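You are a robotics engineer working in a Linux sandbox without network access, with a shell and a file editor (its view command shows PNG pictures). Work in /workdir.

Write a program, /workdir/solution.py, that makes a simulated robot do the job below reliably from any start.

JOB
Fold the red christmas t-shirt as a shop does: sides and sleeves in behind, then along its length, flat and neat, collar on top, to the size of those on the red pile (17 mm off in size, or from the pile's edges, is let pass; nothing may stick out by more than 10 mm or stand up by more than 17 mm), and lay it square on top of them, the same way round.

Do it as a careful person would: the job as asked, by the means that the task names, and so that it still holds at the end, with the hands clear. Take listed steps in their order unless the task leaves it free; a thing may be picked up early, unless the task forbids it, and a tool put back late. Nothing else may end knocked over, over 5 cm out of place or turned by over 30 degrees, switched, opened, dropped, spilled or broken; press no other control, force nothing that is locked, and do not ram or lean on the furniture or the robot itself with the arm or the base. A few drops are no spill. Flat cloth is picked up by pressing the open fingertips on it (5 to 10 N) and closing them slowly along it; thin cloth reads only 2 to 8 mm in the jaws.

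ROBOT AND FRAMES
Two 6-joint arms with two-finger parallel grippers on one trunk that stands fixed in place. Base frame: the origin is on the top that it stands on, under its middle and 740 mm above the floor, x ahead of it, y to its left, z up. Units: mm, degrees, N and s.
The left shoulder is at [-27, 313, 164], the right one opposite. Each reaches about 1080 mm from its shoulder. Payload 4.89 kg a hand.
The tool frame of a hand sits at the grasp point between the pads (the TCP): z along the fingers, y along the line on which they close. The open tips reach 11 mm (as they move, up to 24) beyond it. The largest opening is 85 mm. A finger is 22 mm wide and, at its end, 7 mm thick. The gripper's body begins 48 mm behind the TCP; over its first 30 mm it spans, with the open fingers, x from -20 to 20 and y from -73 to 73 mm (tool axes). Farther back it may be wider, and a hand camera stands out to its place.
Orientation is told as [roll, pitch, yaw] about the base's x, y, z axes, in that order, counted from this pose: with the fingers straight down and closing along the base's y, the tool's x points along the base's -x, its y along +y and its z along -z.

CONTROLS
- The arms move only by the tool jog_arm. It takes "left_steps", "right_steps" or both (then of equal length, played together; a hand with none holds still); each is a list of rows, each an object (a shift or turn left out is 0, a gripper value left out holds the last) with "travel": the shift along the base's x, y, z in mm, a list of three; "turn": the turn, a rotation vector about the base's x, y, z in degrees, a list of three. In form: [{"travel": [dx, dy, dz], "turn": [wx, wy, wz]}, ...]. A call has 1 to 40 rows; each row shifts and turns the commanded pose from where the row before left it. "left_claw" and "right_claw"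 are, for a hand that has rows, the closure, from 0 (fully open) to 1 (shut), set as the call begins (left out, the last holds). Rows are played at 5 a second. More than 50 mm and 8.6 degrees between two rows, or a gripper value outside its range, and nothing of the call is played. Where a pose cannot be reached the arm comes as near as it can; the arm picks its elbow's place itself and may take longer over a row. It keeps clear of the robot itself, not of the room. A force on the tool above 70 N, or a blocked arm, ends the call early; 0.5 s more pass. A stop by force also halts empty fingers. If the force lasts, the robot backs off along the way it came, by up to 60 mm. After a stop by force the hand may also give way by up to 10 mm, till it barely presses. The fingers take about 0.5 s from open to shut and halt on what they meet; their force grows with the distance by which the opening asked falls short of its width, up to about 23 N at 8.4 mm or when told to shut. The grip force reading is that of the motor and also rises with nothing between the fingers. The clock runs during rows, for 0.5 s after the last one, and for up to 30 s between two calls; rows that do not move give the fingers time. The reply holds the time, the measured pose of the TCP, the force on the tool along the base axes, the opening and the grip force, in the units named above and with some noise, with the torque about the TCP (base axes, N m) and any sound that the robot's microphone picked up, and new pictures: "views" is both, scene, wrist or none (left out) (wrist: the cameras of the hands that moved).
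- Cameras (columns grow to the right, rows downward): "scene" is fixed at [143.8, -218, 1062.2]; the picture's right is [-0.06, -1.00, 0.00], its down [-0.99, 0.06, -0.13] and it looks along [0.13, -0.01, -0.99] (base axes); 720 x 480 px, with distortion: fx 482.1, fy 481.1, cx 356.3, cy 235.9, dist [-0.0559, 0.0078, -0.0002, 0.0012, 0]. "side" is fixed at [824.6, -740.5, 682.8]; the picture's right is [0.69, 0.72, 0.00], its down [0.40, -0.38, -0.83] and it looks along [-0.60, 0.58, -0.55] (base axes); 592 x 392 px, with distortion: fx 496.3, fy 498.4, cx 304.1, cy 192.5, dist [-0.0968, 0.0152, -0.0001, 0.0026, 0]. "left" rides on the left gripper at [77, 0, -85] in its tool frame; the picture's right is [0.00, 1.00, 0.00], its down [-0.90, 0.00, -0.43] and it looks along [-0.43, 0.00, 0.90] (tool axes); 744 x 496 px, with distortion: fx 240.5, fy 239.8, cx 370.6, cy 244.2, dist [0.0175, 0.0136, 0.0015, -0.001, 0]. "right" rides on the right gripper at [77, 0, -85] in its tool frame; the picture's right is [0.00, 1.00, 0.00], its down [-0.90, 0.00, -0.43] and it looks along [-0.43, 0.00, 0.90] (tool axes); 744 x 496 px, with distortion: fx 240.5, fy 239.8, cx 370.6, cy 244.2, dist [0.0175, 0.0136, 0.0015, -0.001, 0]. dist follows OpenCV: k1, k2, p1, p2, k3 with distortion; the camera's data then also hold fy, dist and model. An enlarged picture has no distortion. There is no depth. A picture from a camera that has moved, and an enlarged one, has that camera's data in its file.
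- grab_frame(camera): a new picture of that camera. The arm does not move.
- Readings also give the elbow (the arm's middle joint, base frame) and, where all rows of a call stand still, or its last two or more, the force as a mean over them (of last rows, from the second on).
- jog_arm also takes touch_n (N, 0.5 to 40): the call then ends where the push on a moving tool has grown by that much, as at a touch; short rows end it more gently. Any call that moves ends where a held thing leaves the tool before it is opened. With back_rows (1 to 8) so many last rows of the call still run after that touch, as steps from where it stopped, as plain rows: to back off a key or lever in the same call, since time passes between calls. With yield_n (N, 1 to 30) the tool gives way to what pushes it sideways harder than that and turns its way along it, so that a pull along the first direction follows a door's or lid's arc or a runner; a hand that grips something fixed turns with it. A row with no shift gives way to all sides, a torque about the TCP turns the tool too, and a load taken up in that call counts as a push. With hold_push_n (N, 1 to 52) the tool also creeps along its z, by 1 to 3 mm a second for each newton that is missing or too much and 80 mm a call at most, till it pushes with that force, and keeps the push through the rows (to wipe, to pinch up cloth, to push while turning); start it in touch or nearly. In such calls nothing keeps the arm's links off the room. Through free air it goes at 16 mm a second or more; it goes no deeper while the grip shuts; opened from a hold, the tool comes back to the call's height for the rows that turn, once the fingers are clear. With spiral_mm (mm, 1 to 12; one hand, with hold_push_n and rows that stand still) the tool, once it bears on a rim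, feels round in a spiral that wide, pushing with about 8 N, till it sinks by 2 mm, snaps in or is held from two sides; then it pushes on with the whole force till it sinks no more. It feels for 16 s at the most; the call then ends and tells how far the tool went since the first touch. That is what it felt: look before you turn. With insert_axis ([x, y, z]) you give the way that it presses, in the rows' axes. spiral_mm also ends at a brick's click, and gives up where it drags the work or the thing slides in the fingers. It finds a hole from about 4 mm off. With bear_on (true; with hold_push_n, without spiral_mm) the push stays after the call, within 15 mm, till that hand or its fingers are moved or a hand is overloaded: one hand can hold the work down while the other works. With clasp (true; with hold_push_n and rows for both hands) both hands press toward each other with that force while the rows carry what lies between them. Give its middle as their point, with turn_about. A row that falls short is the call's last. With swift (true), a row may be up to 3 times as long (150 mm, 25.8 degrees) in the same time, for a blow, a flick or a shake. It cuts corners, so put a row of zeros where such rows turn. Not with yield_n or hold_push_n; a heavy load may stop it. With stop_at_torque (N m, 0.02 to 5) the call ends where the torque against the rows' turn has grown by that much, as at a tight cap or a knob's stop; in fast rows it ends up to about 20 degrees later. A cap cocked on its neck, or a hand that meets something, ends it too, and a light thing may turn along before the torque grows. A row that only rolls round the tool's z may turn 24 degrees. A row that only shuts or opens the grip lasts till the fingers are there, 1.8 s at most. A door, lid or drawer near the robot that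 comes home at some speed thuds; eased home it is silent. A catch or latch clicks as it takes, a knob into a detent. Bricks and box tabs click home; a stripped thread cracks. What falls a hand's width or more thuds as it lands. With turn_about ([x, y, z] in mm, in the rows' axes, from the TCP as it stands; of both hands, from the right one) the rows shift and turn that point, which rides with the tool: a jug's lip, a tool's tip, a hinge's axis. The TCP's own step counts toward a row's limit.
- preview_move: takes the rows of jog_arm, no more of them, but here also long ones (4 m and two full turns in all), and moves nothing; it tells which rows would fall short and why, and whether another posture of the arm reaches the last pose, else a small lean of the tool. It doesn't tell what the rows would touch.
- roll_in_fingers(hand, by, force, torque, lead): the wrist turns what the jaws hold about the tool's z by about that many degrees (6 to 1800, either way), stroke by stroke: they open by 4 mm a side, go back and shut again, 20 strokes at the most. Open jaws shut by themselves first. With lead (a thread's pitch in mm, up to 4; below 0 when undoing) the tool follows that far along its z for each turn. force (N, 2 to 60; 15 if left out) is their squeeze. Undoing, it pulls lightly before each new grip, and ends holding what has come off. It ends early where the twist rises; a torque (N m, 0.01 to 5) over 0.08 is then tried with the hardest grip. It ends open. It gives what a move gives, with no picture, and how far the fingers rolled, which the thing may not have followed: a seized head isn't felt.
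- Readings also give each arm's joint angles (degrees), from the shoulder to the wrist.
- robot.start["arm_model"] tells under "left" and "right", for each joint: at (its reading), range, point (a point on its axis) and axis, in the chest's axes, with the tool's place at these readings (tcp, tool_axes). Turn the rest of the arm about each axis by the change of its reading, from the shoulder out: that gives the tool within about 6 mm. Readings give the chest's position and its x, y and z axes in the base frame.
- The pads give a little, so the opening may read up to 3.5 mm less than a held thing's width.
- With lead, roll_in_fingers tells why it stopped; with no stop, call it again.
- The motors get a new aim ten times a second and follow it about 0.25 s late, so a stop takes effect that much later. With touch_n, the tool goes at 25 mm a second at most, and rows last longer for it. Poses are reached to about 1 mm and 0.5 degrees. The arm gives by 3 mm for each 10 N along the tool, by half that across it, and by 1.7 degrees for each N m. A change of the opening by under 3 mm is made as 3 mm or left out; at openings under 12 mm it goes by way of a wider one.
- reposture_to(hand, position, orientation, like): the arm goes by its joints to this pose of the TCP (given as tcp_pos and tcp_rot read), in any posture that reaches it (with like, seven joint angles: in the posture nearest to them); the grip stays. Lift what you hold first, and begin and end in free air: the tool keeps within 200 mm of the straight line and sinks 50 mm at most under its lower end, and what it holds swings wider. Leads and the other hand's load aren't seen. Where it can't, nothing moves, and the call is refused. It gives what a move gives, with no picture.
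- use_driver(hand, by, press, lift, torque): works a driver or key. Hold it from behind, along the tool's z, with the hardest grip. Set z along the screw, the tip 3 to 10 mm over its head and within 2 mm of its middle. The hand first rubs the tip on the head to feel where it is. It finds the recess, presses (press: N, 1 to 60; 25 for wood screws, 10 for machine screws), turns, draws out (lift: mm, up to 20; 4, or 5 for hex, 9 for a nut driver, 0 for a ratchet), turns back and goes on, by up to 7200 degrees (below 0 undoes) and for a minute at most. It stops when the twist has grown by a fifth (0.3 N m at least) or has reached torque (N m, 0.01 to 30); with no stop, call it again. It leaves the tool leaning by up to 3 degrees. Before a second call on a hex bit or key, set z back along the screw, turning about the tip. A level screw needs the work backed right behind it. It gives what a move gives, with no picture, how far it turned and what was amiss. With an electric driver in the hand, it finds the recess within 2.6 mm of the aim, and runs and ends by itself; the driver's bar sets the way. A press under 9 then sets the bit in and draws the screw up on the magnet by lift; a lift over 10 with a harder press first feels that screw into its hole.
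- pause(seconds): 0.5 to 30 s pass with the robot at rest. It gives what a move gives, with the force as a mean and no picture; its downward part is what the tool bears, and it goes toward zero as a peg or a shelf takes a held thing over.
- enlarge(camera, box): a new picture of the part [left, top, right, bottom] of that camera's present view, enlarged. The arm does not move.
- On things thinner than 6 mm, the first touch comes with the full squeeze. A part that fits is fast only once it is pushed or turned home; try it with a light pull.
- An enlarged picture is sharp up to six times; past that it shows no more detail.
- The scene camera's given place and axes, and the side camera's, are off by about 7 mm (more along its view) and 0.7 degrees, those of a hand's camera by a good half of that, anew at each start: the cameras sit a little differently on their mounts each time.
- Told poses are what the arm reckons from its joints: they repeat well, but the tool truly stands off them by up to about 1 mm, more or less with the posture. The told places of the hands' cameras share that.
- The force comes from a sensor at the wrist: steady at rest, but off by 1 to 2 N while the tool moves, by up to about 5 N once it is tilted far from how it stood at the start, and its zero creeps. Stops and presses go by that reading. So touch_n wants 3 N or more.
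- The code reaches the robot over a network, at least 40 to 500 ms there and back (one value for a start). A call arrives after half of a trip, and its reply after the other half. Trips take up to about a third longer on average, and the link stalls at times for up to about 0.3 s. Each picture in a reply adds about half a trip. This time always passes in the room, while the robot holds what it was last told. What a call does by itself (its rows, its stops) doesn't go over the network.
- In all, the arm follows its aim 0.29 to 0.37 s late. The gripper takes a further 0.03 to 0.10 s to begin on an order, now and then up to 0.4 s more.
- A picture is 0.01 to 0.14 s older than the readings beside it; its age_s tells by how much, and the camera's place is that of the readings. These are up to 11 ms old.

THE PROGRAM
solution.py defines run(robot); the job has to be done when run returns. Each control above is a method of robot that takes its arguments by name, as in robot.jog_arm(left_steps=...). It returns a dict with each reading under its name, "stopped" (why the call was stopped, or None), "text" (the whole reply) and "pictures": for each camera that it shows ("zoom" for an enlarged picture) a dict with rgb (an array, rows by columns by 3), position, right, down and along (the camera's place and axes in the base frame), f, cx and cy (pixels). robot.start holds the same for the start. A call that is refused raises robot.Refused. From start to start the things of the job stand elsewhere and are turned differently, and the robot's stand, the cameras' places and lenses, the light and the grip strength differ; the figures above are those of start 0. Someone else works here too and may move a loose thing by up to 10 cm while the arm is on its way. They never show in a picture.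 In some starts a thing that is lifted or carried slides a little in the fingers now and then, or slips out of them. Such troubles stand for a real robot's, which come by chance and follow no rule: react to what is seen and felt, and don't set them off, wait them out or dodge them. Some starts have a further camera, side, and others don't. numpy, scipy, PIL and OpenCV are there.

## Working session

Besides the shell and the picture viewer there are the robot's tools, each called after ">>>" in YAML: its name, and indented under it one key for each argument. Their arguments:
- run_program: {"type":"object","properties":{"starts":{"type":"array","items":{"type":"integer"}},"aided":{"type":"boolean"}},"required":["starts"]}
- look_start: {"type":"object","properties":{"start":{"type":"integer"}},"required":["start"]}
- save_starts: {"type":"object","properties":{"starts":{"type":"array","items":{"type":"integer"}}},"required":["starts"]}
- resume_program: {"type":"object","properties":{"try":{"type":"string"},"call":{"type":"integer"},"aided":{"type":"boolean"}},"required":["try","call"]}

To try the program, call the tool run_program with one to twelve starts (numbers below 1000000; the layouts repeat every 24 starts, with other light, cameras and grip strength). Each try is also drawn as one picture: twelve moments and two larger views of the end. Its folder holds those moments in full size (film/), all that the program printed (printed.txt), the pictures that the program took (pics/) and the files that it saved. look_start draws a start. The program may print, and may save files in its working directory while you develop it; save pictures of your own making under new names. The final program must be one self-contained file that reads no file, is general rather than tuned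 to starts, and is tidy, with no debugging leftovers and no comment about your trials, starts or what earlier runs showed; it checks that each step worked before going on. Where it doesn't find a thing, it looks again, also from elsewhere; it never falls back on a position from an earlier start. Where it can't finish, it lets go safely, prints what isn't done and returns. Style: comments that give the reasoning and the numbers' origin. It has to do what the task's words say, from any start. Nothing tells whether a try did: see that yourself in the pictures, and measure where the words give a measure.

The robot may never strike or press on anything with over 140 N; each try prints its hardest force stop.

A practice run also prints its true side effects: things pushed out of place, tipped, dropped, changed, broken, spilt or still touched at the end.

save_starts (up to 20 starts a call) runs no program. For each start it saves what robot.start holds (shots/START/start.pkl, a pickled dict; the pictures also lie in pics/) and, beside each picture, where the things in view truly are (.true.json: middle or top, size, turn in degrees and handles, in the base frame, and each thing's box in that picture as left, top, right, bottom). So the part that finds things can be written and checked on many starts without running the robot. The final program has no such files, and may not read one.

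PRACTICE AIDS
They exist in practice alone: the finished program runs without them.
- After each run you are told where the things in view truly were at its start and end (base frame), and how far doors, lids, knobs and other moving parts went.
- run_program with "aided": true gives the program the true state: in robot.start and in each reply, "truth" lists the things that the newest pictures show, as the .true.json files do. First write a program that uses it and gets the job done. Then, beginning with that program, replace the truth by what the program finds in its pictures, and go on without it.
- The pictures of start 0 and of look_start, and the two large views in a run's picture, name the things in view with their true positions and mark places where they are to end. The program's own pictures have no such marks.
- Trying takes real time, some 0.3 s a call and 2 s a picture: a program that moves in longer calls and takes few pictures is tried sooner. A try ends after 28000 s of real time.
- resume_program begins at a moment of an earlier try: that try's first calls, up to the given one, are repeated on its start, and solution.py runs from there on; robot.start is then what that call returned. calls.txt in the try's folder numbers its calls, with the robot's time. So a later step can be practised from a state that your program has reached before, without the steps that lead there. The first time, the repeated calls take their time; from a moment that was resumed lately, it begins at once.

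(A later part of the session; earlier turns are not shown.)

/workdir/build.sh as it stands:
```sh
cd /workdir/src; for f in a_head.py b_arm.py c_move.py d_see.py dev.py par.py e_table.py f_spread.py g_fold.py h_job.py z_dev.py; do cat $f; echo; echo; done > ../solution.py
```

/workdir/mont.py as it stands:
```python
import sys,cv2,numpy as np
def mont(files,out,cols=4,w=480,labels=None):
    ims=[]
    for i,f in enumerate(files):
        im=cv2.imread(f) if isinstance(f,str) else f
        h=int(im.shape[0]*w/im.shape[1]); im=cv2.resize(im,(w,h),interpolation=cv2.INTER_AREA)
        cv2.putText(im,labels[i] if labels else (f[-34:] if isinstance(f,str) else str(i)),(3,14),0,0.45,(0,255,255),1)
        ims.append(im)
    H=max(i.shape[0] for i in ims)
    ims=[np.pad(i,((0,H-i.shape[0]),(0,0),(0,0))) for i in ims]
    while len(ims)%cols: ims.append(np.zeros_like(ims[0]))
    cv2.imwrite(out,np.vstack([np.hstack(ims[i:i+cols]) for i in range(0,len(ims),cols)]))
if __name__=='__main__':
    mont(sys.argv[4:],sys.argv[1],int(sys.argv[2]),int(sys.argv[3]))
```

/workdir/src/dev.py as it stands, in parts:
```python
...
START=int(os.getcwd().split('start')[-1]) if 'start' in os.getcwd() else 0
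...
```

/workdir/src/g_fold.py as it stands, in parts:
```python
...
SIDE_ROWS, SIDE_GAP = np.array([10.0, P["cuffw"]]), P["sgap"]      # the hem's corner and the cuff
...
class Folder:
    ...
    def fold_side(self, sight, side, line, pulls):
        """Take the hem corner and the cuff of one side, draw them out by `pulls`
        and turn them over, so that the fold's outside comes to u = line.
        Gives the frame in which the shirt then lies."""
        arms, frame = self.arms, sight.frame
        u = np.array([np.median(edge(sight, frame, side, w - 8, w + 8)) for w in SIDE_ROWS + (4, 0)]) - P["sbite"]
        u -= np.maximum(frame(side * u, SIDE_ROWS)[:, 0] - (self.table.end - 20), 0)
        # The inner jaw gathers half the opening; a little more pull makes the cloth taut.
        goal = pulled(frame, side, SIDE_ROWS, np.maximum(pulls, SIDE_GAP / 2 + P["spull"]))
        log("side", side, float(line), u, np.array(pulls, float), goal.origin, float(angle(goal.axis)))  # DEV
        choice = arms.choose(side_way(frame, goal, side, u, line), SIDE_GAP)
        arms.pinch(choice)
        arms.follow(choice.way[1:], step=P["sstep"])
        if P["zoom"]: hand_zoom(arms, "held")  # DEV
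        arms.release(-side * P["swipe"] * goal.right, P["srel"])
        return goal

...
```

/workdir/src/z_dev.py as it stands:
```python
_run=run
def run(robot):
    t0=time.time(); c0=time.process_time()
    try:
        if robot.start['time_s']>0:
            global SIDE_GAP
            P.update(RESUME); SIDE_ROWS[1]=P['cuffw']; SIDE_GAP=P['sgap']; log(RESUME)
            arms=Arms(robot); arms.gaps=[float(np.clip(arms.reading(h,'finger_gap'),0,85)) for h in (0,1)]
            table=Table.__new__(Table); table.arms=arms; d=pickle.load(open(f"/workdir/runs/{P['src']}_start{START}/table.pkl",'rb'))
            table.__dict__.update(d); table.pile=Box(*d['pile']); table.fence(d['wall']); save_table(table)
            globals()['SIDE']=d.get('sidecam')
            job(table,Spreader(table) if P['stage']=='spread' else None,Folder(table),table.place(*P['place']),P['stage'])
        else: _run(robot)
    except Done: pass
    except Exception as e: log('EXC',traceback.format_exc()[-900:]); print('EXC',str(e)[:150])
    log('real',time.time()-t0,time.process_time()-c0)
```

View /workdir/v/m.png

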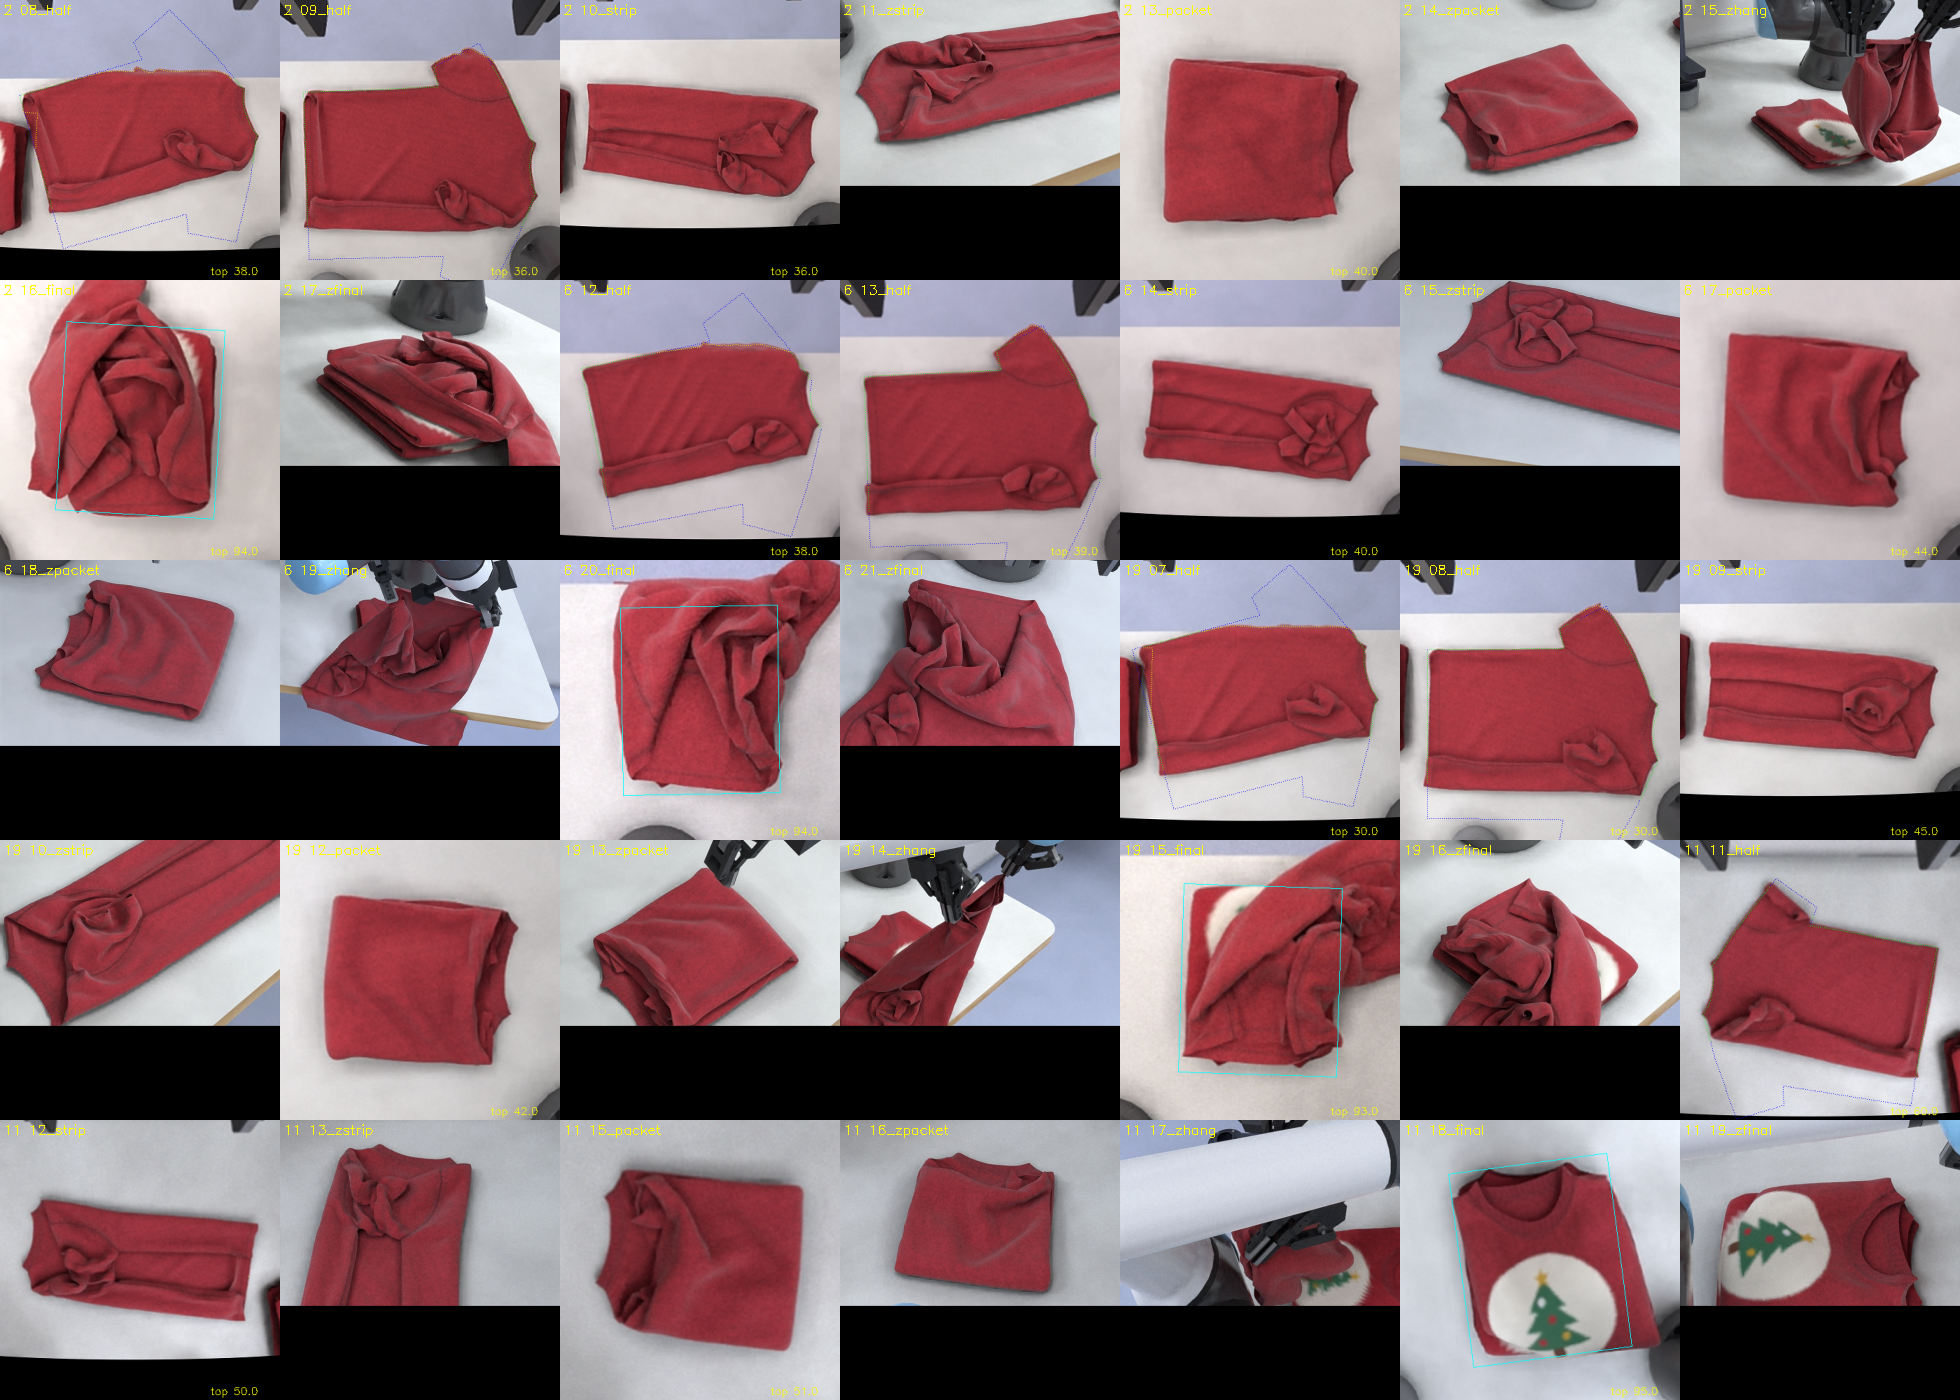

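View /workdir/v/m2.png

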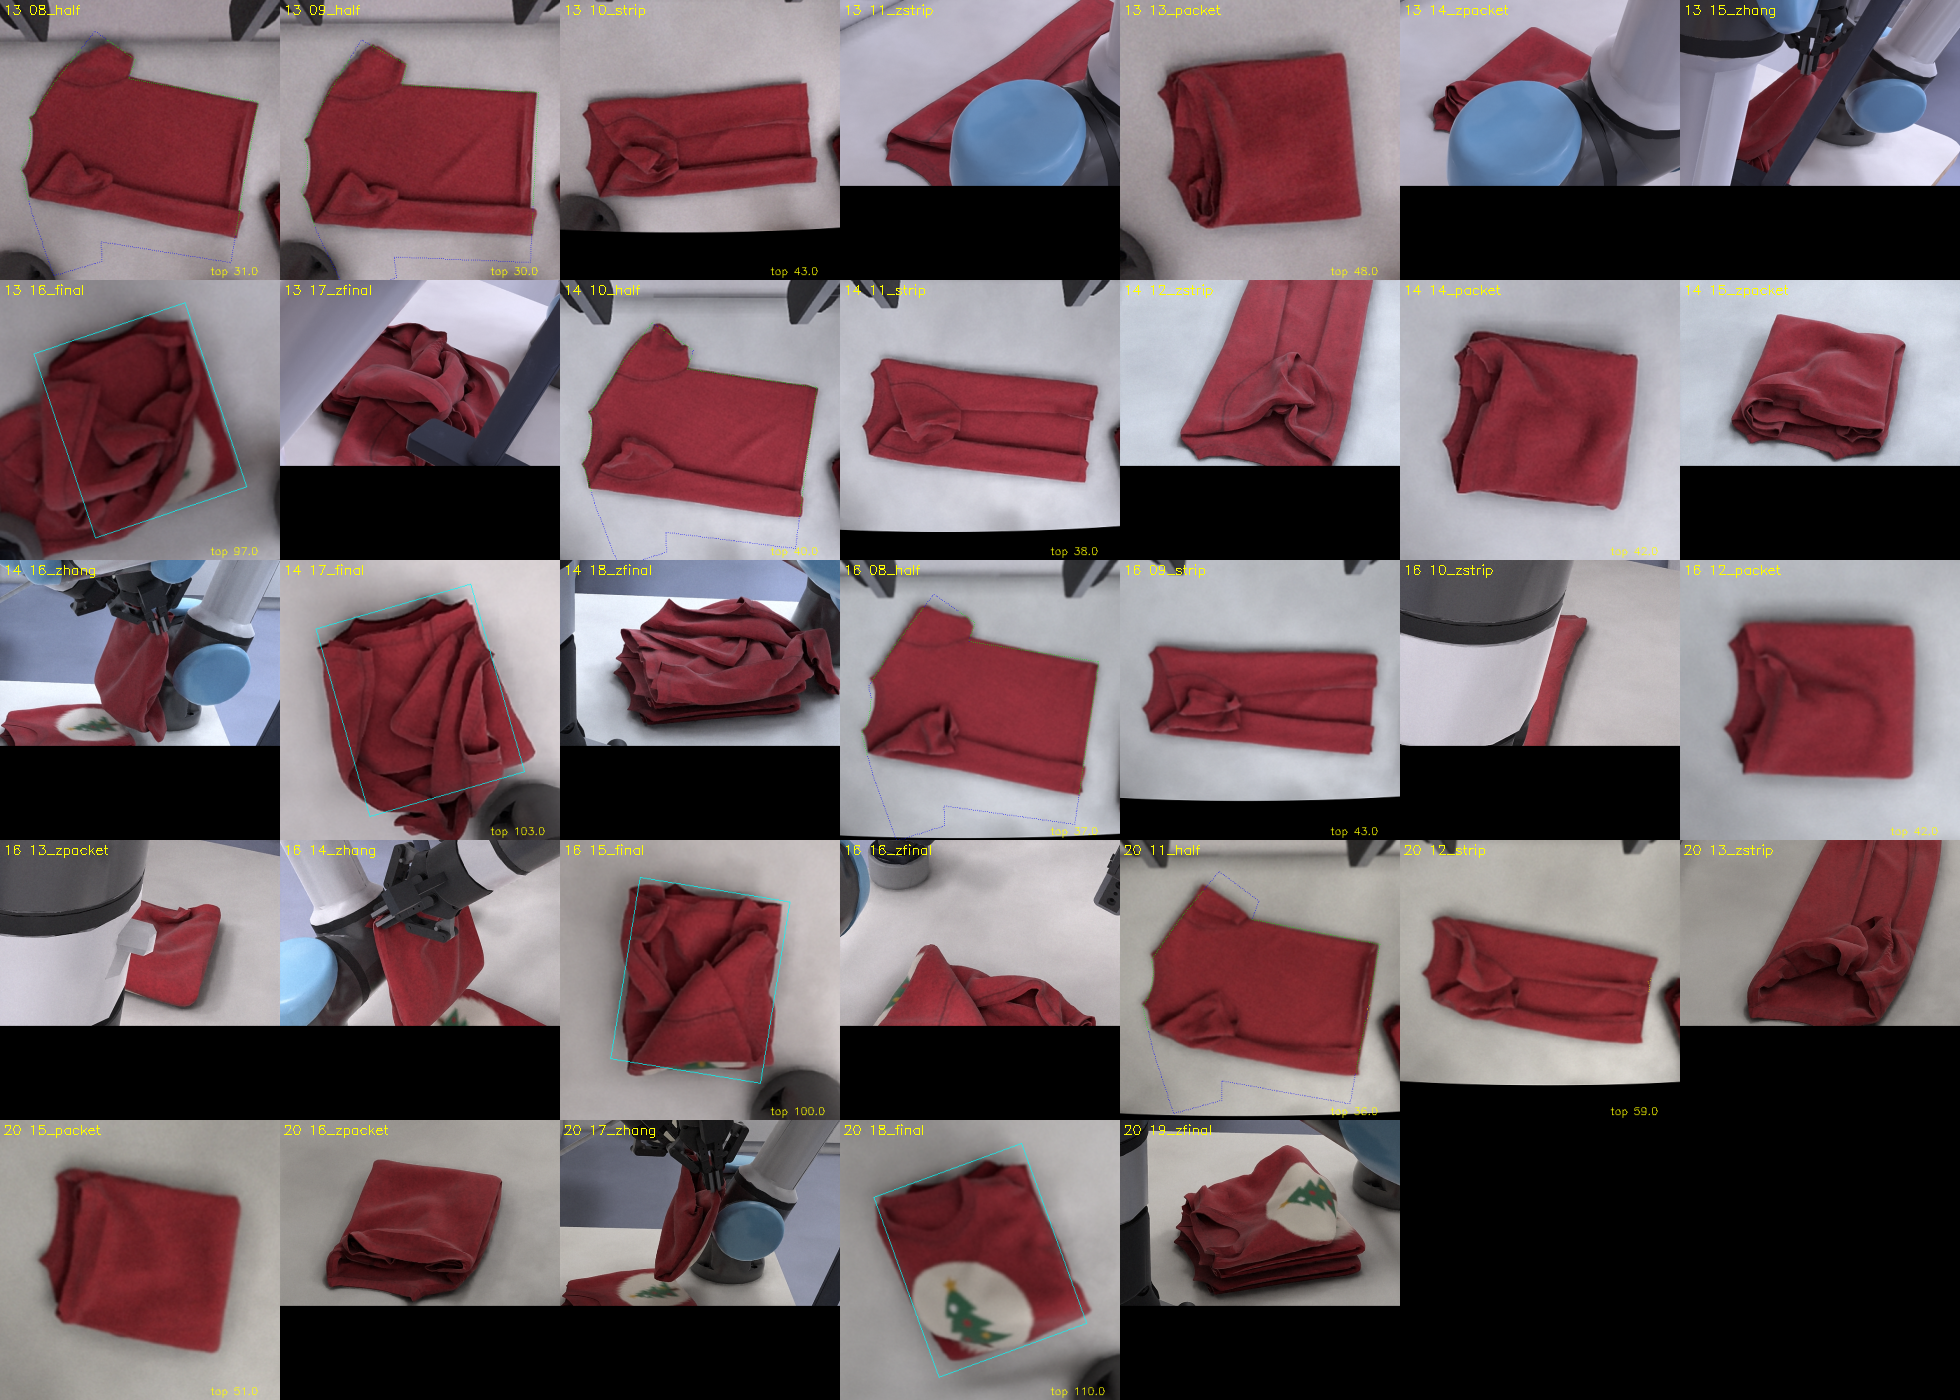

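```bash
cd /workdir && python3 - <<'E'
import glob,cv2,numpy as np,re
from mont import mont
ims=[];L=[]
for k in (2,6,19,11,13,14,16,20,8,9,0,1):
    fs=sorted(glob.glob(f'runs/014_start{k}/s[0-9]*.png'))
    log=open(f'runs/014_start{k}/log.txt').read().split('\n')
    last=None
    for l in log:
        m=re.match(r'snap (\d+) shirt',l)
        if m: last=int(m.group(1))
        if l.startswith('side '): break
    f=[f for f in fs if f.split('/')[-1].startswith(f's{last:02d}')][0]
    ims.append(cv2.imread(f)); L.append(f'{k} {last}')
mont(ims,'v/m.png',4,400,L)
E
for k in 2 6 11 20; do echo == $k; grep -A14 "^packet" runs/014_start$k/log.txt | cut -c1-200 | head -8; done; for k in 8 9 0 1; do echo == $k; grep -B4 "^TROUBLE" runs/014_start$k/log.txt | cut -c1-220; done
```

```text
== 2
packet [198, 231.1] [[3, 227], [2, 212]] [99, 99, 99, 98, 98, 98] [99, 96, 95, 95, 90, 90]
choice 32.1 [1, 0] 6
   pinch/press 272.6 | [167,-293,6,-182,23,1] F[-2,0,3] 50.4/0 | [332,-315,11,-2,35,4] F[0,0,1] 50.0/0
    T [[221, -293, 10], [262, -285, 17], [288, -242, 9], [203, -200, 27]] [274, -320, 2] 0.27 39.0
   pinch/press 273.5 | [167,-293,5,-182,23,1] F[-2,1,5] 50.8/1 | [332,-315,9,-2,35,4] F[0,0,2] 50.4/0
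    T [[221, -293, 10], [262, -286, 17], [288, -242, 9], [203, -200, 27]] [274, -320, 2] 0.26 39.0
   pinch/press 274.4 | [167,-293,4,-182,23,1] F[-2,1,5] 50.8/1 | [332,-315,7,-2,35,4] F[0,0,2] 50.4/0
    T [[221, -293, 10], [263, -286, 17], [288, -242, 9], [203, -200, 27]] [274, -320, 2] 0.26 39.0
== 6
packet [201.6, 231.7] [[1, 219], [5, 218]] [99, 99, 100, 101, 99, 96] [96, 99, 100, 101, 100, 100]
choice 61.9 [1, 0] 6
   pinch/press 365.3 | [161,-293,6,-184,24,-1] F[-1,2,7] 50.7/2 | [330,-307,11,-4,35,4] F[-2,1,0] 50.4/0
    T [[193, -292, 17], [291, -303, 27], [264, -228, 27], [201, -217, 19]] [259, -312, 2] 0.28 42.0
   pinch/press 366.3 | [161,-293,6,-184,24,-1] F[-1,2,7] 50.7/1 | [330,-307,9,-4,35,4] F[-2,1,1] 50.4/0
    T [[193, -292, 17], [291, -303, 28], [264, -228, 27], [201, -217, 19]] [259, -312, 2] 0.28 43.0
   pinch/press 367.2 | [161,-293,6,-184,24,-1] F[-1,2,7] 50.7/1 | [330,-307,7,-4,35,4] F[-2,1,2] 50.4/0
    T [[193, -292, 17], [291, -303, 28], [264, -229, 27], [201, -217, 19]] [259, -312, 2] 0.28 43.0
== 11
packet [200.6, 242.1] [[1, 216], [6, 231]] [100, 100, 100, 99, 98, 95] [99, 100, 98, 98, 98, 98]
choice 34.4 [1, 0] 3
   pinch/press 353.2 | [442,295,3,-6,9,-1] F[0,0,3] 50.8/1 | [273,298,2,-6,-4,0] F[0,0,2] 50.4/0
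    T [[396, 289, 21], [312, 280, 21], [333, 246, 12], [350, 252, 22]] [370, 319, 2] 0.29 44.0
   pinch/press 354.4 | [442,295,2,-6,9,-1] F[0,0,5] 50.8/1 | [273,298,1,-6,-4,0] F[0,-1,4] 50.4/1
    T [[396, 289, 20], [312, 280, 21], [333, 246, 11], [350, 252, 22]] [370, 319, 2] 0.29 44.0
   lay_on_pile/pinch 356.6 | [442,295,5,-6,9,-1] F[1,0,3] 2.0/21 | [273,298,3,-6,-4,0] F[0,0,4] 4.4/21
    T [[404, 304, 25], [314, 293, 25], [334, 263, 12], [351, 269, 22]] [375, 323, 9] 0.27 43.0
== 20
packet [193.3, 232] [[0, 202], [4, 231]] [95, 97, 96, 96, 94, 91] [94, 95, 94, 94, 95, 96]
choice 20.1 [1, 0] 2
   pinch/press 292.8 | [459,297,3,-10,8,-1] F[0,0,1] 50.4/0 | [295,298,3,-10,-7,1] F[0,0,3] 50.4/1
    T [[386, 282, 18], [334, 296, 19], [355, 187, 12], [353, 249, 5]] [406, 312, 2] 0.27 36.0
   pinch/press 293.7 | [459,297,1,-10,8,-1] F[0,0,2] 50.4/1 | [295,298,2,-10,-7,1] F[0,-1,5] 50.8/1
    T [[386, 283, 18], [334, 296, 19], [355, 187, 12], [353, 249, 5]] [406, 312, 2] 0.27 36.0
   pinch/press 294.6 | [459,297,0,-10,8,-1] F[0,0,4] 50.4/1 | [295,298,1,-10,-7,1] F[0,-1,6] 50.8/1
    T [[386, 283, 18], [334, 296, 19], [355, 187, 12], [353, 249, 5]] [406, 312, 2] 0.27 36.0
== 8
   pinch/press 231.0 | [202,293,7,76,3,-25] F[-1,0,5] 29.9/0 | [200,-28,-1,76,0,1] F[-1,-1,8] 30.3/0
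    T [[494, -109, 5], [191, -36, 12], [203, 317, 8], [543, 209, 11]] [452, 333, 2] 0.9 24.0
   fold_side/pinch 232.1 | [202,293,8,76,3,-25] F[0,-1,2] 0.0/28 | [200,-28,0,76,0,1] F[1,-1,8] 2.4/35
    T [[483, -114, 9], [199, -38, 15], [194, 316, 8], [543, 210, 11]] [448, 331, 2] 0.92 24.0
TROUBLE a hand holds no cloth ['fold_sides:1278', 'fold_side:1334', 'pinch:431', 'check_hold:436']
--
   pinch/press 249.6 | [195,294,7,75,3,-27] F[0,0,8] 30.3/0 | [197,-29,-1,75,0,0] F[0,-1,8] 30.9/1
    T [[483, -114, 9], [186, -33, 12], [197, 317, 8], [543, 210, 11]] [448, 331, 2] 0.92 24.0
   fold_side/pinch 250.7 | [195,294,8,75,3,-27] F[0,0,1] 0.0/26 | [197,-29,0,75,0,0] F[2,-1,9] 2.4/35
    T [[478, -112, 9], [197, -34, 14], [188, 317, 9], [543, 210, 10]] [443, 330, 2] 0.92 24.0
TROUBLE a hand holds no cloth ['fold_sides:1278', 'fold_side:1334', 'pinch:431', 'check_hold:436']
--
   pinch/press 267.6 | [190,295,7,75,2,-29] F[0,1,9] 30.3/0 | [195,-29,-1,75,0,1] F[-1,-2,8] 30.3/0
    T [[478, -112, 9], [184, -33, 12], [190, 318, 9], [543, 210, 10]] [444, 331, 2] 0.93 24.0
   fold_side/pinch 268.7 | [190,295,8,75,2,-29] F[0,-1,1] 0.0/28 | [195,-29,0,75,0,1] F[2,0,6] 2.7/35
    T [[470, -111, 10], [193, -32, 14], [180, 319, 9], [542, 213, 8]] [435, 332, 2] 0.93 24.0
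TROUBLE a hand holds no cloth ['fold_sides:1278', 'fold_side:1334', 'pinch:431', 'check_hold:436']
== 9
   pinch/press 259.9 | [557,182,10,83,-40,-8] F[-1,2,3] 30.8/0 | [438,-120,0,85,0,0] F[-1,-1,7] 29.9/1
    T [[450, -121, 4], [259, -106, 7], [319, 223, 7], [568, 194, 6]] [336, 305, 2] 0.76 33.0
   fold_side/pinch 261.0 | [557,182,11,83,-40,-8] F[0,1,0] 0.0/31 | [438,-120,1,85,0,0] F[-1,0,6] 2.8/38
    T [[438, -121, 5], [273, -114, 8], [320, 222, 7], [567, 195, 6]] [335, 305, 2] 0.75 33.0
TROUBLE a hand holds no cloth ['fold_sides:1286', 'fold_side:1334', 'pinch:431', 'check_hold:436']
--
   pinch/press 413.9 | [546,193,8,86,-23,-4] F[-1,1,4] 30.4/0 | [445,-114,-1,86,0,0] F[-1,-1,8] 30.4/2
    T [[452, -119, 13], [254, -101, 11], [325, 211, 22], [558, 207, 6]] [318, 310, 3] 0.78 30.0
   fold_side/pinch 415.0 | [546,193,9,86,-23,-4] F[-1,1,0] 0.0/27 | [445,-114,0,86,0,0] F[-2,0,8] 2.3/38
    T [[445, -116, 13], [267, -107, 10], [327, 209, 22], [561, 208, 6]] [317, 308, 4] 0.77 30.0
TROUBLE a hand holds no cloth ['fold_sides:1286', 'fold_side:1334', 'pinch:431', 'check_hold:436']
== 0
   pinch/press 242.8 | [316,-315,5,-183,28,-1] F[0,0,4] 50.4/1 | [151,-275,13,-6,24,14] F[0,-1,4] 50.0/0
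    T [[177, -284, 19], [265, -299, 25], [273, -233, 9], [205, -169, 24]] [267, -315, 2] 0.28 39.0
   lay_on_pile/pinch 244.6 | [316,-315,8,-183,28,-1] F[0,0,2] 0.0/18 | [151,-275,15,-6,24,14] F[0,0,0] 3.2/23
    T [[166, -286, 25], [256, -315, 19], [273, -248, 9], [210, -182, 24]] [262, -329, 2] 0.27 39.0
TROUBLE a hand holds no cloth ['job:1443', 'lay_on_pile:1404', 'pinch:431', 'check_hold:436']
--
   pinch/press 316.1 | [369,-312,-1,3,7,1] F[0,0,4] 32.4/0 | [353,-410,260,-90,3,-1] F[1,-1,0] 3.2/23
    T [[355, -412, 256], [432, -345, 14], [422, -420, 79], [371, -362, 7]] [368, -394, 235] 0.12 278.0
   lay_by_tail/pinch 317.3 | [369,-312,0,3,7,1] F[0,0,4] 0.0/19 | [353,-410,260,-90,3,-1] F[0,-1,0] 3.2/22
    T [[355, -412, 256], [434, -346, 11], [421, -417, 78], [371, -360, 7]] [368, -393, 234] 0.13 277.0
TROUBLE a hand holds no cloth ['spread:1017', 'lay_by_tail:1093', 'pinch:431', 'check_hold:436']
== 1
    T [[232, 5, 18], [419, 61, 17], [474, -235, -112], [320, -259, 23]] [366, -381, 3] 0.7 49.0
   fold_sides/slide_in 183.8 | [139,-39,2,-180,0,0] F[1,0,6] 0.0/26 | [140,-289,5,-169,30,-2] F[4,0,16] 0.0/26
    ! ["right hand out of reach, approached as far as the arm can: row 12 (row 12: the arm would meet the robot's body; short by 5.0 mm and 1.0 degrees)"]
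    T [[175, 0, 18], [373, 19, 18], [468, -298, 7], [208, -272, 22]] [232, -400, 3] 0.79 48.0
TROUBLE a move ended early: out of reach ['job:1438', 'fold_sides:1281', 'slide_in:1319', 'play:340']
--
    T [[209, 14, 6], [394, 59, 11], [457, -220, -115], [277, -322, 9]] [391, -372, 7] 0.68 34.0
   fold_sides/slide_in 423.6 | [147,-43,1,1,0,0] F[2,0,7] 0.0/24 | [154,-293,6,-171,26,-3] F[4,0,15] 0.0/26
    ! ["right hand out of reach, approached as far as the arm can: row 11 (row 11: the arm would meet the robot's body; short by 4.0 mm and 1.0 degrees)"]
    T [[175, 14, 6], [368, 18, 12], [481, -288, -8], [160, -326, 9]] [261, -400, 4] 0.77 33.0
TROUBLE a move ended early: out of reach ['job:1438', 'fold_sides:1281', 'slide_in:1319', 'play:340']
```

View /workdir/v/m.png

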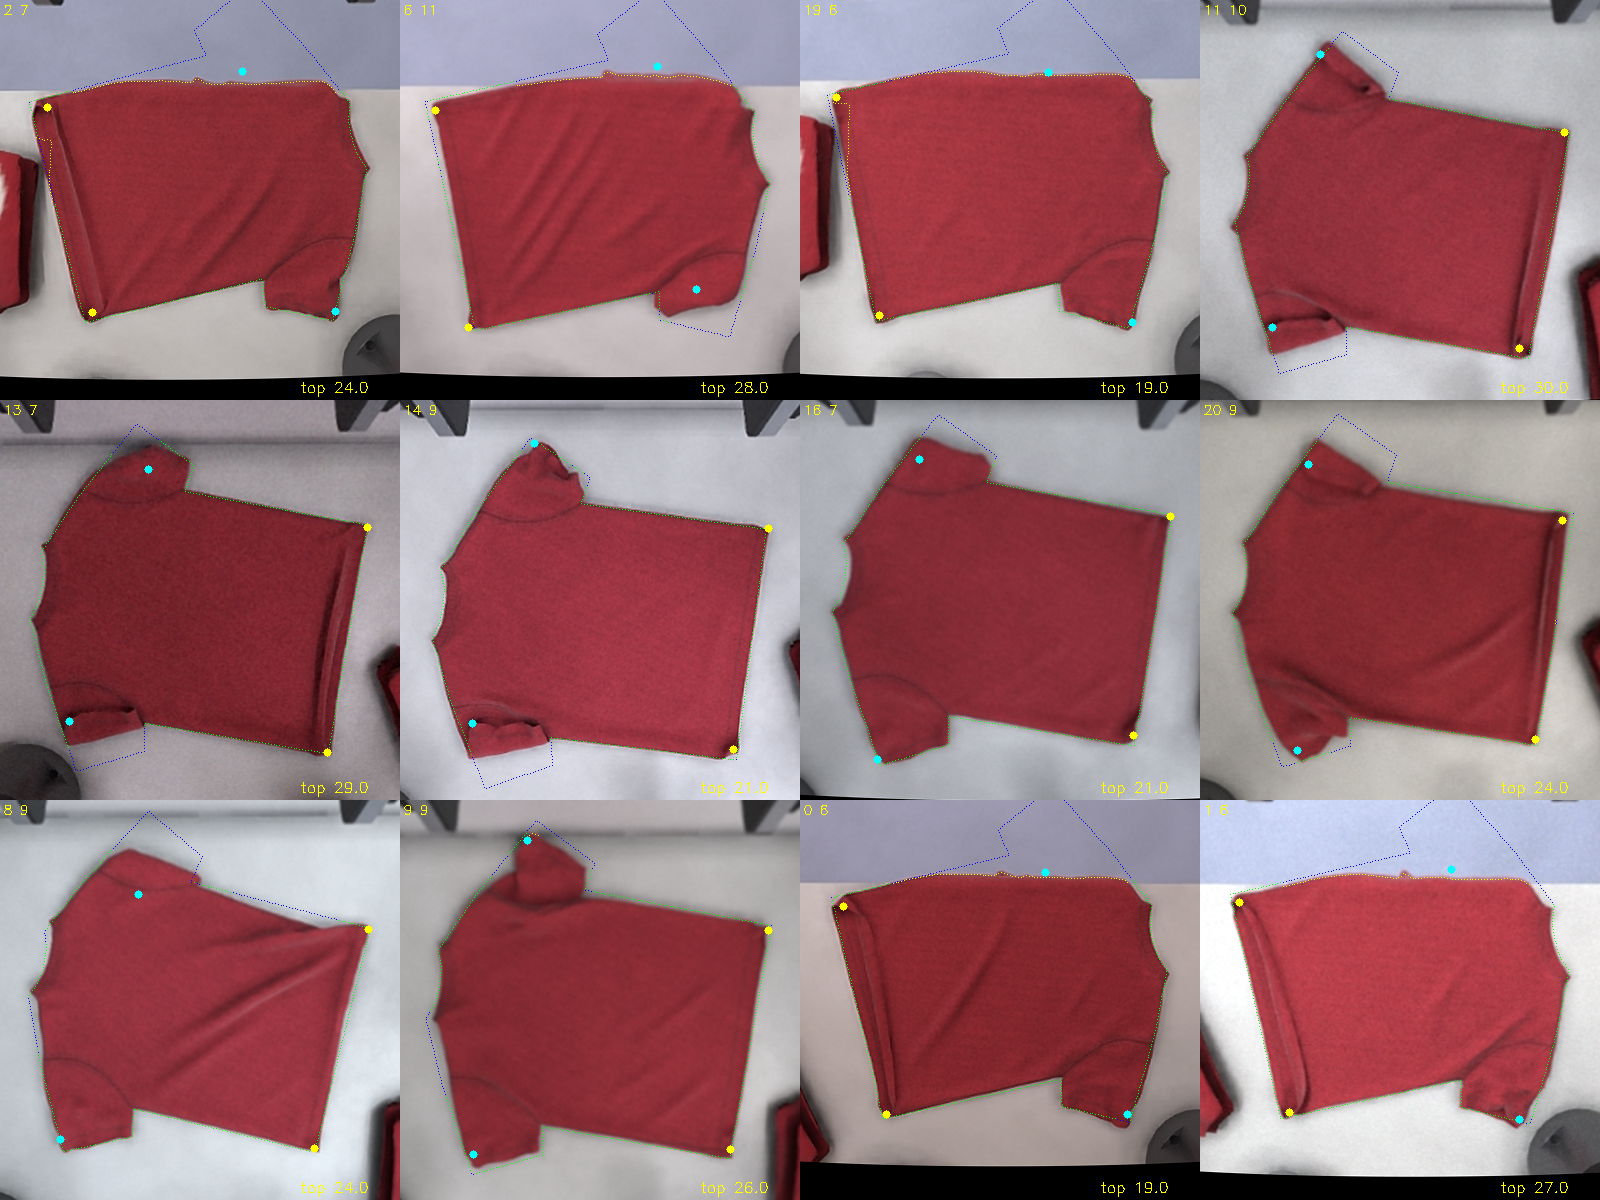

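```bash
cd /workdir && python3 mont.py v/m.png 3 620 runs/014_start11/s19_zfinal.png runs/014_start20/s19_zfinal.png runs/014_start20/s17_zhang.png runs/014_start2/s14_zpacket.png runs/014_start14/s15_zpacket.png runs/015_start20/s04_zstrip.png runs/014_start19/s10_zstrip.png runs/014_start2/s11_zstrip.png runs/014_start14/s12_zstrip.png; cat runs/015_start20/log.txt | cut -c1-200; cat runs/015_start20/calls.txt | tail -25
```

```text
{'src': '013', 'stage': 'spread', 'place': (360, 110), 'stop': 'strip'}
choice 11.8 [1, 0] 8
layouts [330, -71] [330, -71] [0.17, 0.98]
   shirt/look 192.4 | [476,110,380,0,15,0] F[-1,2,1] 85.2/0 | [380,-462,260,-10,0,0] F[0,1,0] 24.8/0
    T [[486, -122, 17], [180, -76, 15], [175, 252, 1], [576, 194, 1]] [407, 314, 2] 0.92 32.0
snap 1 shirt top 32.0
ready? 0.87 [329.6, -107.6] 79.9 False
choice 5.9 [1, 0] 4
side -1 90.0 [146.6, 210.4] [0, 0] [308.9, -103.9] 79.9
choice 5.4 [1, 0] 4
   pinch/press 200.3 | [175,222,4,80,0,-18] F[0,1,6] 30.4/0 | [187,-72,-1,80,0,1] F[0,-1,7] 30.0/1
    T [[486, -122, 17], [182, -77, 15], [175, 251, 1], [576, 194, 1]] [407, 314, 2] 0.92 32.0
   fold_side/pinch 201.4 | [175,222,5,80,0,-18] F[0,-1,4] 2.0/29 | [187,-72,0,80,0,1] F[2,0,9] 2.4/29
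    T [[474, -126, 17], [186, -74, 17], [168, 250, 1], [576, 193, 1]] [399, 312, 2] 0.92 31.0
   fold_side/follow 205.2 | [376,186,14,80,36,-9] F[-2,1,0] 2.0/29 | [255,-84,14,80,34,-6] F[0,1,1] 2.4/28
    T [[474, -127, 17], [263, -88, 26], [353, 188, 20], [576, 193, 1]] [397, 312, 2] 0.74 48.0
   fold_side/release 206.3 | [376,186,14,80,36,-9] F[-2,1,0] 15.9/0 | [255,-84,14,80,34,-6] F[0,0,1] 16.4/0
    T [[474, -127, 17], [259, -87, 23], [347, 191, 18], [576, 193, 1]] [397, 312, 2] 0.75 48.0
   fold_side/release 208.5 | [411,180,64,80,36,-9] F[-2,1,0] 15.9/0 | [290,-90,64,80,34,-6] F[1,0,1] 16.4/0
    T [[474, -127, 17], [264, -90, 16], [349, 191, 15], [576, 193, 1]] [397, 312, 2] 0.75 48.0
   shirt/look 212.6 | [497,101,340,0,15,0] F[0,1,0] 85.2/0 | [380,-462,260,80,0,0] F[0,1,0] 16.4/0
    T [[474, -127, 17], [264, -90, 16], [349, 191, 15], [576, 193, 1]] [397, 312, 2] 0.75 48.0
snap 2 half top 48.0
half [-13, 3.5] 2.7 [107, 108, 106, 105, 102, 99, 95, 93, 89, 86, 87, 92, 87]
side 1 80.9 [149.2, 204.2] [-12.6, -49.6] [342.2, -111.8] 82.5
choice 1.13 [1, 0] 6
   pinch/press 218.4 | [562,159,-1,83,-1,-1] F[0,0,5] 30.0/1 | [471,-119,-1,83,0,0] F[-1,-1,8] 30.8/1
    T [[473, -126, 17], [264, -90, 16], [349, 191, 15], [576, 193, 2]] [397, 312, 2] 0.75 48.0
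   fold_side/pinch 219.5 | [562,159,0,83,-1,-1] F[-1,1,5] 2.8/8 | [471,-119,0,83,0,0] F[-1,1,6] 2.8/29
    T [[468, -128, 16], [277, -95, 16], [349, 188, 15], [586, 188, 5]] [397, 311, 2] 0.73 48.0
   fold_side/follow 223.3 | [354,186,14,83,-32,-2] F[2,-1,-1] 2.8/8 | [379,-106,14,83,-35,5] F[0,-1,-1] 2.8/29
    T [[368, -116, 26], [281, -97, 16], [347, 192, 11], [364, 201, 46]] [397, 309, 2] 0.53 47.0
   fold_side/release 224.3 | [354,186,14,83,-32,-2] F[2,-1,-1] 15.6/0 | [379,-106,14,83,-35,5] F[0,-1,0] 15.6/0
    T [[369, -115, 26], [281, -97, 16], [344, 192, 7], [368, 202, 48]] [397, 309, 2] 0.53 48.0
   fold_side/release 226.5 | [319,191,64,83,-29,-6] F[2,0,-2] 15.6/0 | [344,-102,64,83,-35,5] F[0,-1,-1] 15.6/0
    T [[355, -112, 13], [278, -97, 17], [327, 193, 14], [348, 203, 35]] [397, 309, 2] 0.55 45.0
   shirt/look 231.4 | [475,101,300,0,15,0] F[-1,1,0] 85.2/0 | [383,-463,260,83,3,1] F[0,0,0] 15.6/0
    T [[355, -112, 13], [278, -97, 17], [327, 193, 14], [348, 203, 35]] [397, 309, 2] 0.55 45.0
snap 3 strip top 45.0
strip [211.9, 441.7] [95, 99, 101, 101, 102, 102, 102, 101, 97, 96, 103, 106, 101] [98, 95, 97, 99, 100, 99, 99, 99, 100, 101, 103, 106, 104] (1.17, 418.2) (0.56, 429.6)
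real 143.4 6.2
77 192.4 s jog_arm
78 192.5 s grab_frame
79 195.7 s preview_move
80 200.3 s jog_arm
81 201.4 s jog_arm
82 201.5 s preview_move
83 205.2 s jog_arm
84 206.3 s jog_arm
85 206.4 s preview_move
86 208.5 s jog_arm
87 208.6 s preview_move
88 212.6 s jog_arm
89 212.7 s grab_frame
90 213.9 s preview_move
91 218.4 s jog_arm
92 219.5 s jog_arm
93 219.6 s preview_move
94 223.3 s jog_arm
95 224.3 s jog_arm
96 224.5 s preview_move
97 226.5 s jog_arm
98 226.8 s preview_move
99 231.4 s jog_arm
100 231.5 s grab_frame
101 231.7 s enlarge
```

View /workdir/v/m.png

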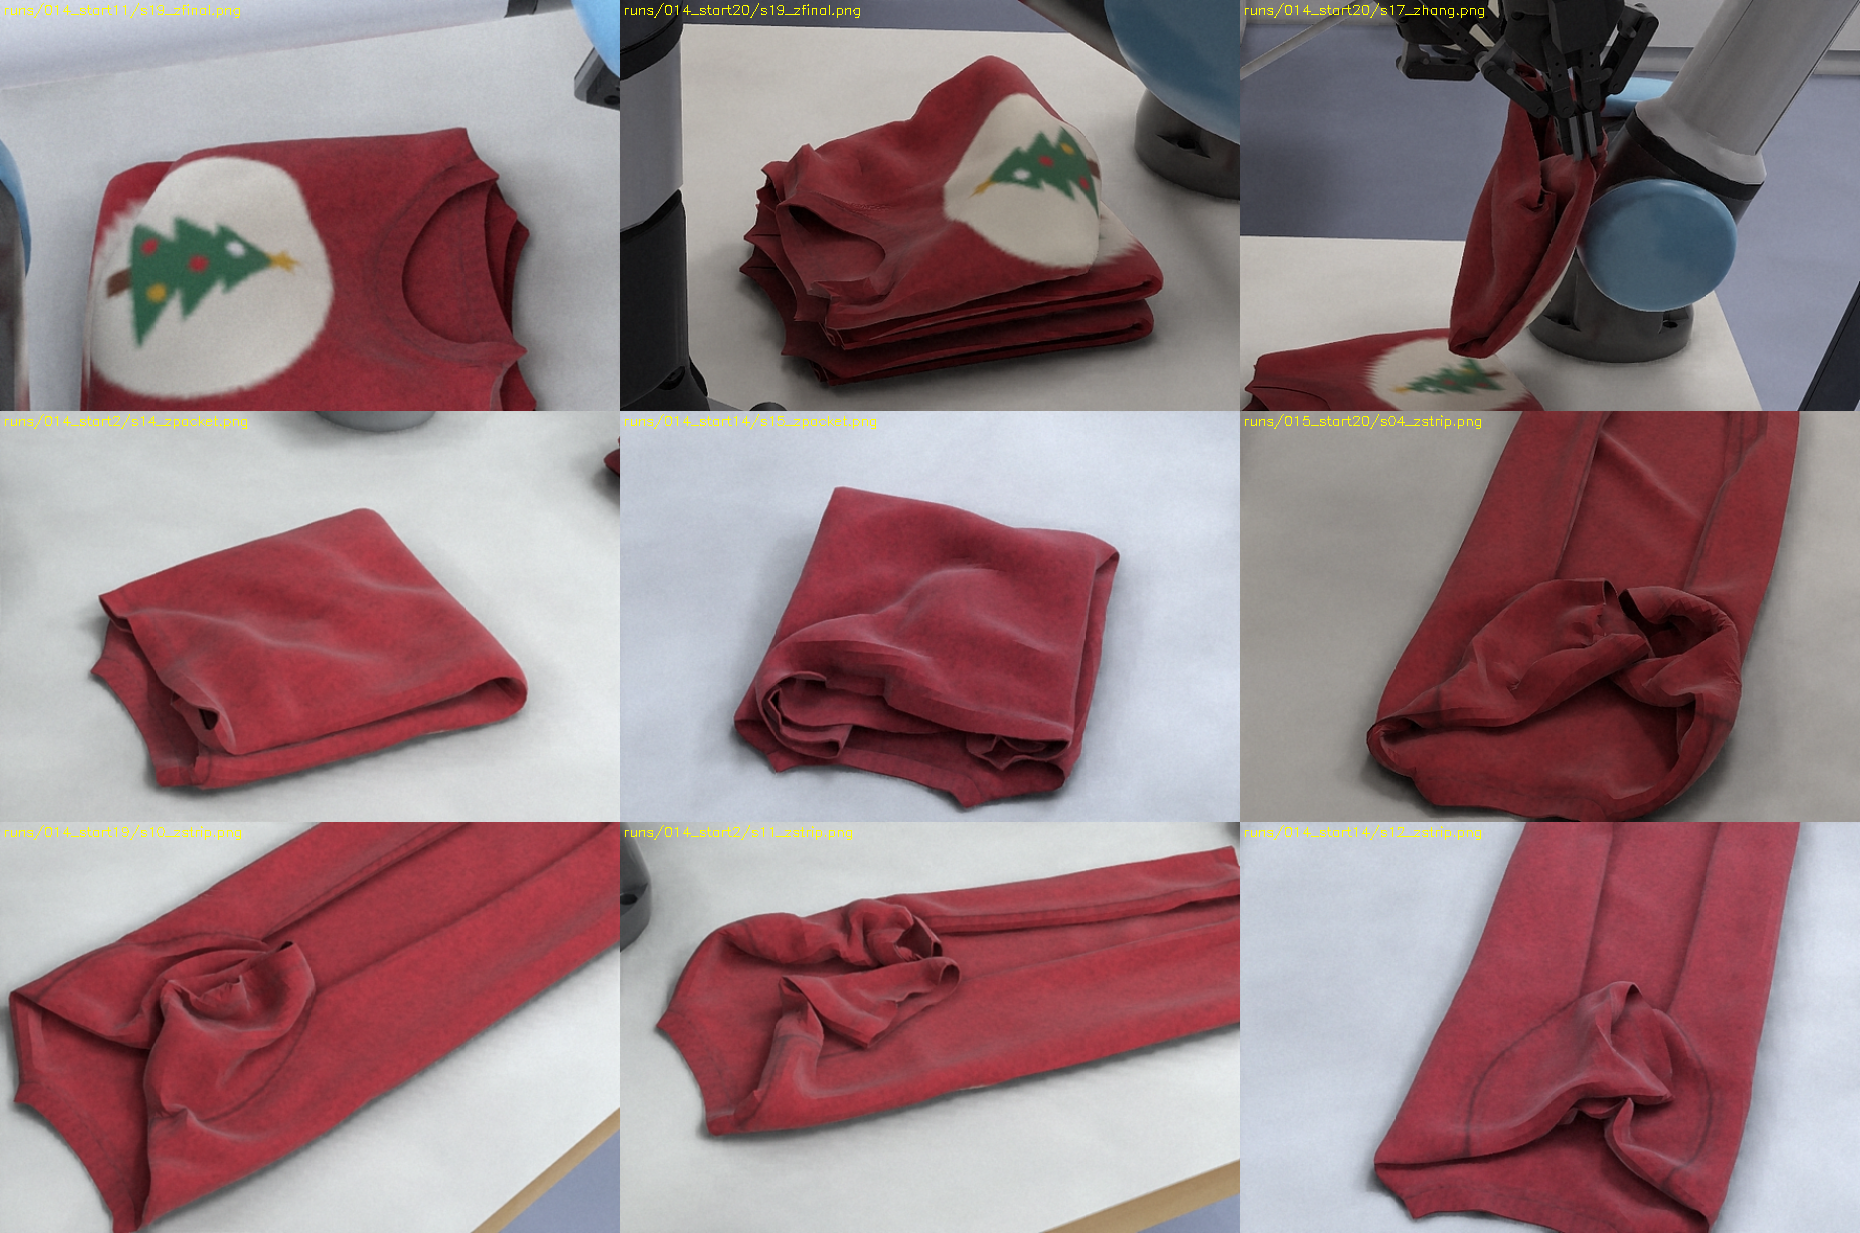

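```bash
cd /workdir && python3 - <<'E'
import re
s=open('src/g_fold.py').read()
s=s.replace("""        u -= np.maximum(frame(side * u, SIDE_ROWS)[:, 0] - (self.table.end - 20), 0)
""","""        log("outline", u + P["sbite"])  # DEV
        if u[1] + P["sbite"] > P["flatu"]:
            u[1] = P["hu"]
        u -= np.maximum(frame(side * u, SIDE_ROWS)[:, 0] - (self.table.end - 20), 0)
""")
open('src/g_fold.py','w').write(s)
E
cat > src/par.py <<'E'
P=dict(lays=9,attempts=3,tmax=300,tbite=7,tgap=32,tilt=100,lean=25,hemwipe=0,zoom=0,stop='',loose=45,
 cuffw=335.,flatu=200,hu=180,sgap=30.,sbite=11,spull=6,sspread=0,back0=8,back1=0,sup=75,slean=0,sz=9,sstep=25,swipe=35,srel=30,width=-2,second=-3,xc=310,slidegap=0,
 lgap=34.,lbite=12,lcol=62.,lover=22,llean=0,lz=20,lwipe=30,lrel=30,
 pgap=50,pin=16,pbite=14,drag=10,over=12,endz=14,pwipe=30,plean=0,prel=30)
VARS={}
P.update(VARS.get(START,{}))
RESUME=dict(src='013',stage='spread',place=(360,110),stop='strip',zoom=1)
E
sh build.sh
```

```text
(no output)
```

>>> resume_program:
  try: "013_start20"
  call: 75
  aided: true

```text
start 20: the program ran to its end; ended at 232 s after 28 calls; force stops 0; side effects: none; picture: runs/016_start20/film.png
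truly, at the start (base frame, mm): red christmas t-shirt middle [243.0, 8.0, 26.0], its own corners (two of the hem, then the upper outer ends) [[260.0, 0.0, 1.0], [228.0, 59.0, 1.0], [208.0, 96.0, 5.0], [306.0, -68.0, 1.0]], the middle of its top edge [247.0, 123.0, 1.0], 24% lying open; folded red t-shirt middle [264.0, -224.0, 31.0], turned -70.0 degrees; folded red t-shirt middle [272.0, -215.0, 10.0], turned -72.0 degrees
truly, at the end (base frame, mm): red christmas t-shirt middle [357.0, 114.0, 8.0], its own corners (two of the hem, then the upper outer ends) [[346.0, -110.0, 10.0], [285.0, -98.0, 17.0], [296.0, 232.0, 17.0], [403.0, 226.0, 28.0]], the middle of its top edge [399.0, 308.0, 3.0], 56% lying open; folded red t-shirt middle [257.0, -230.0, 31.0], turned -66.0 degrees; folded red t-shirt middle [265.0, -224.0, 10.0], turned -68.0 degrees
```

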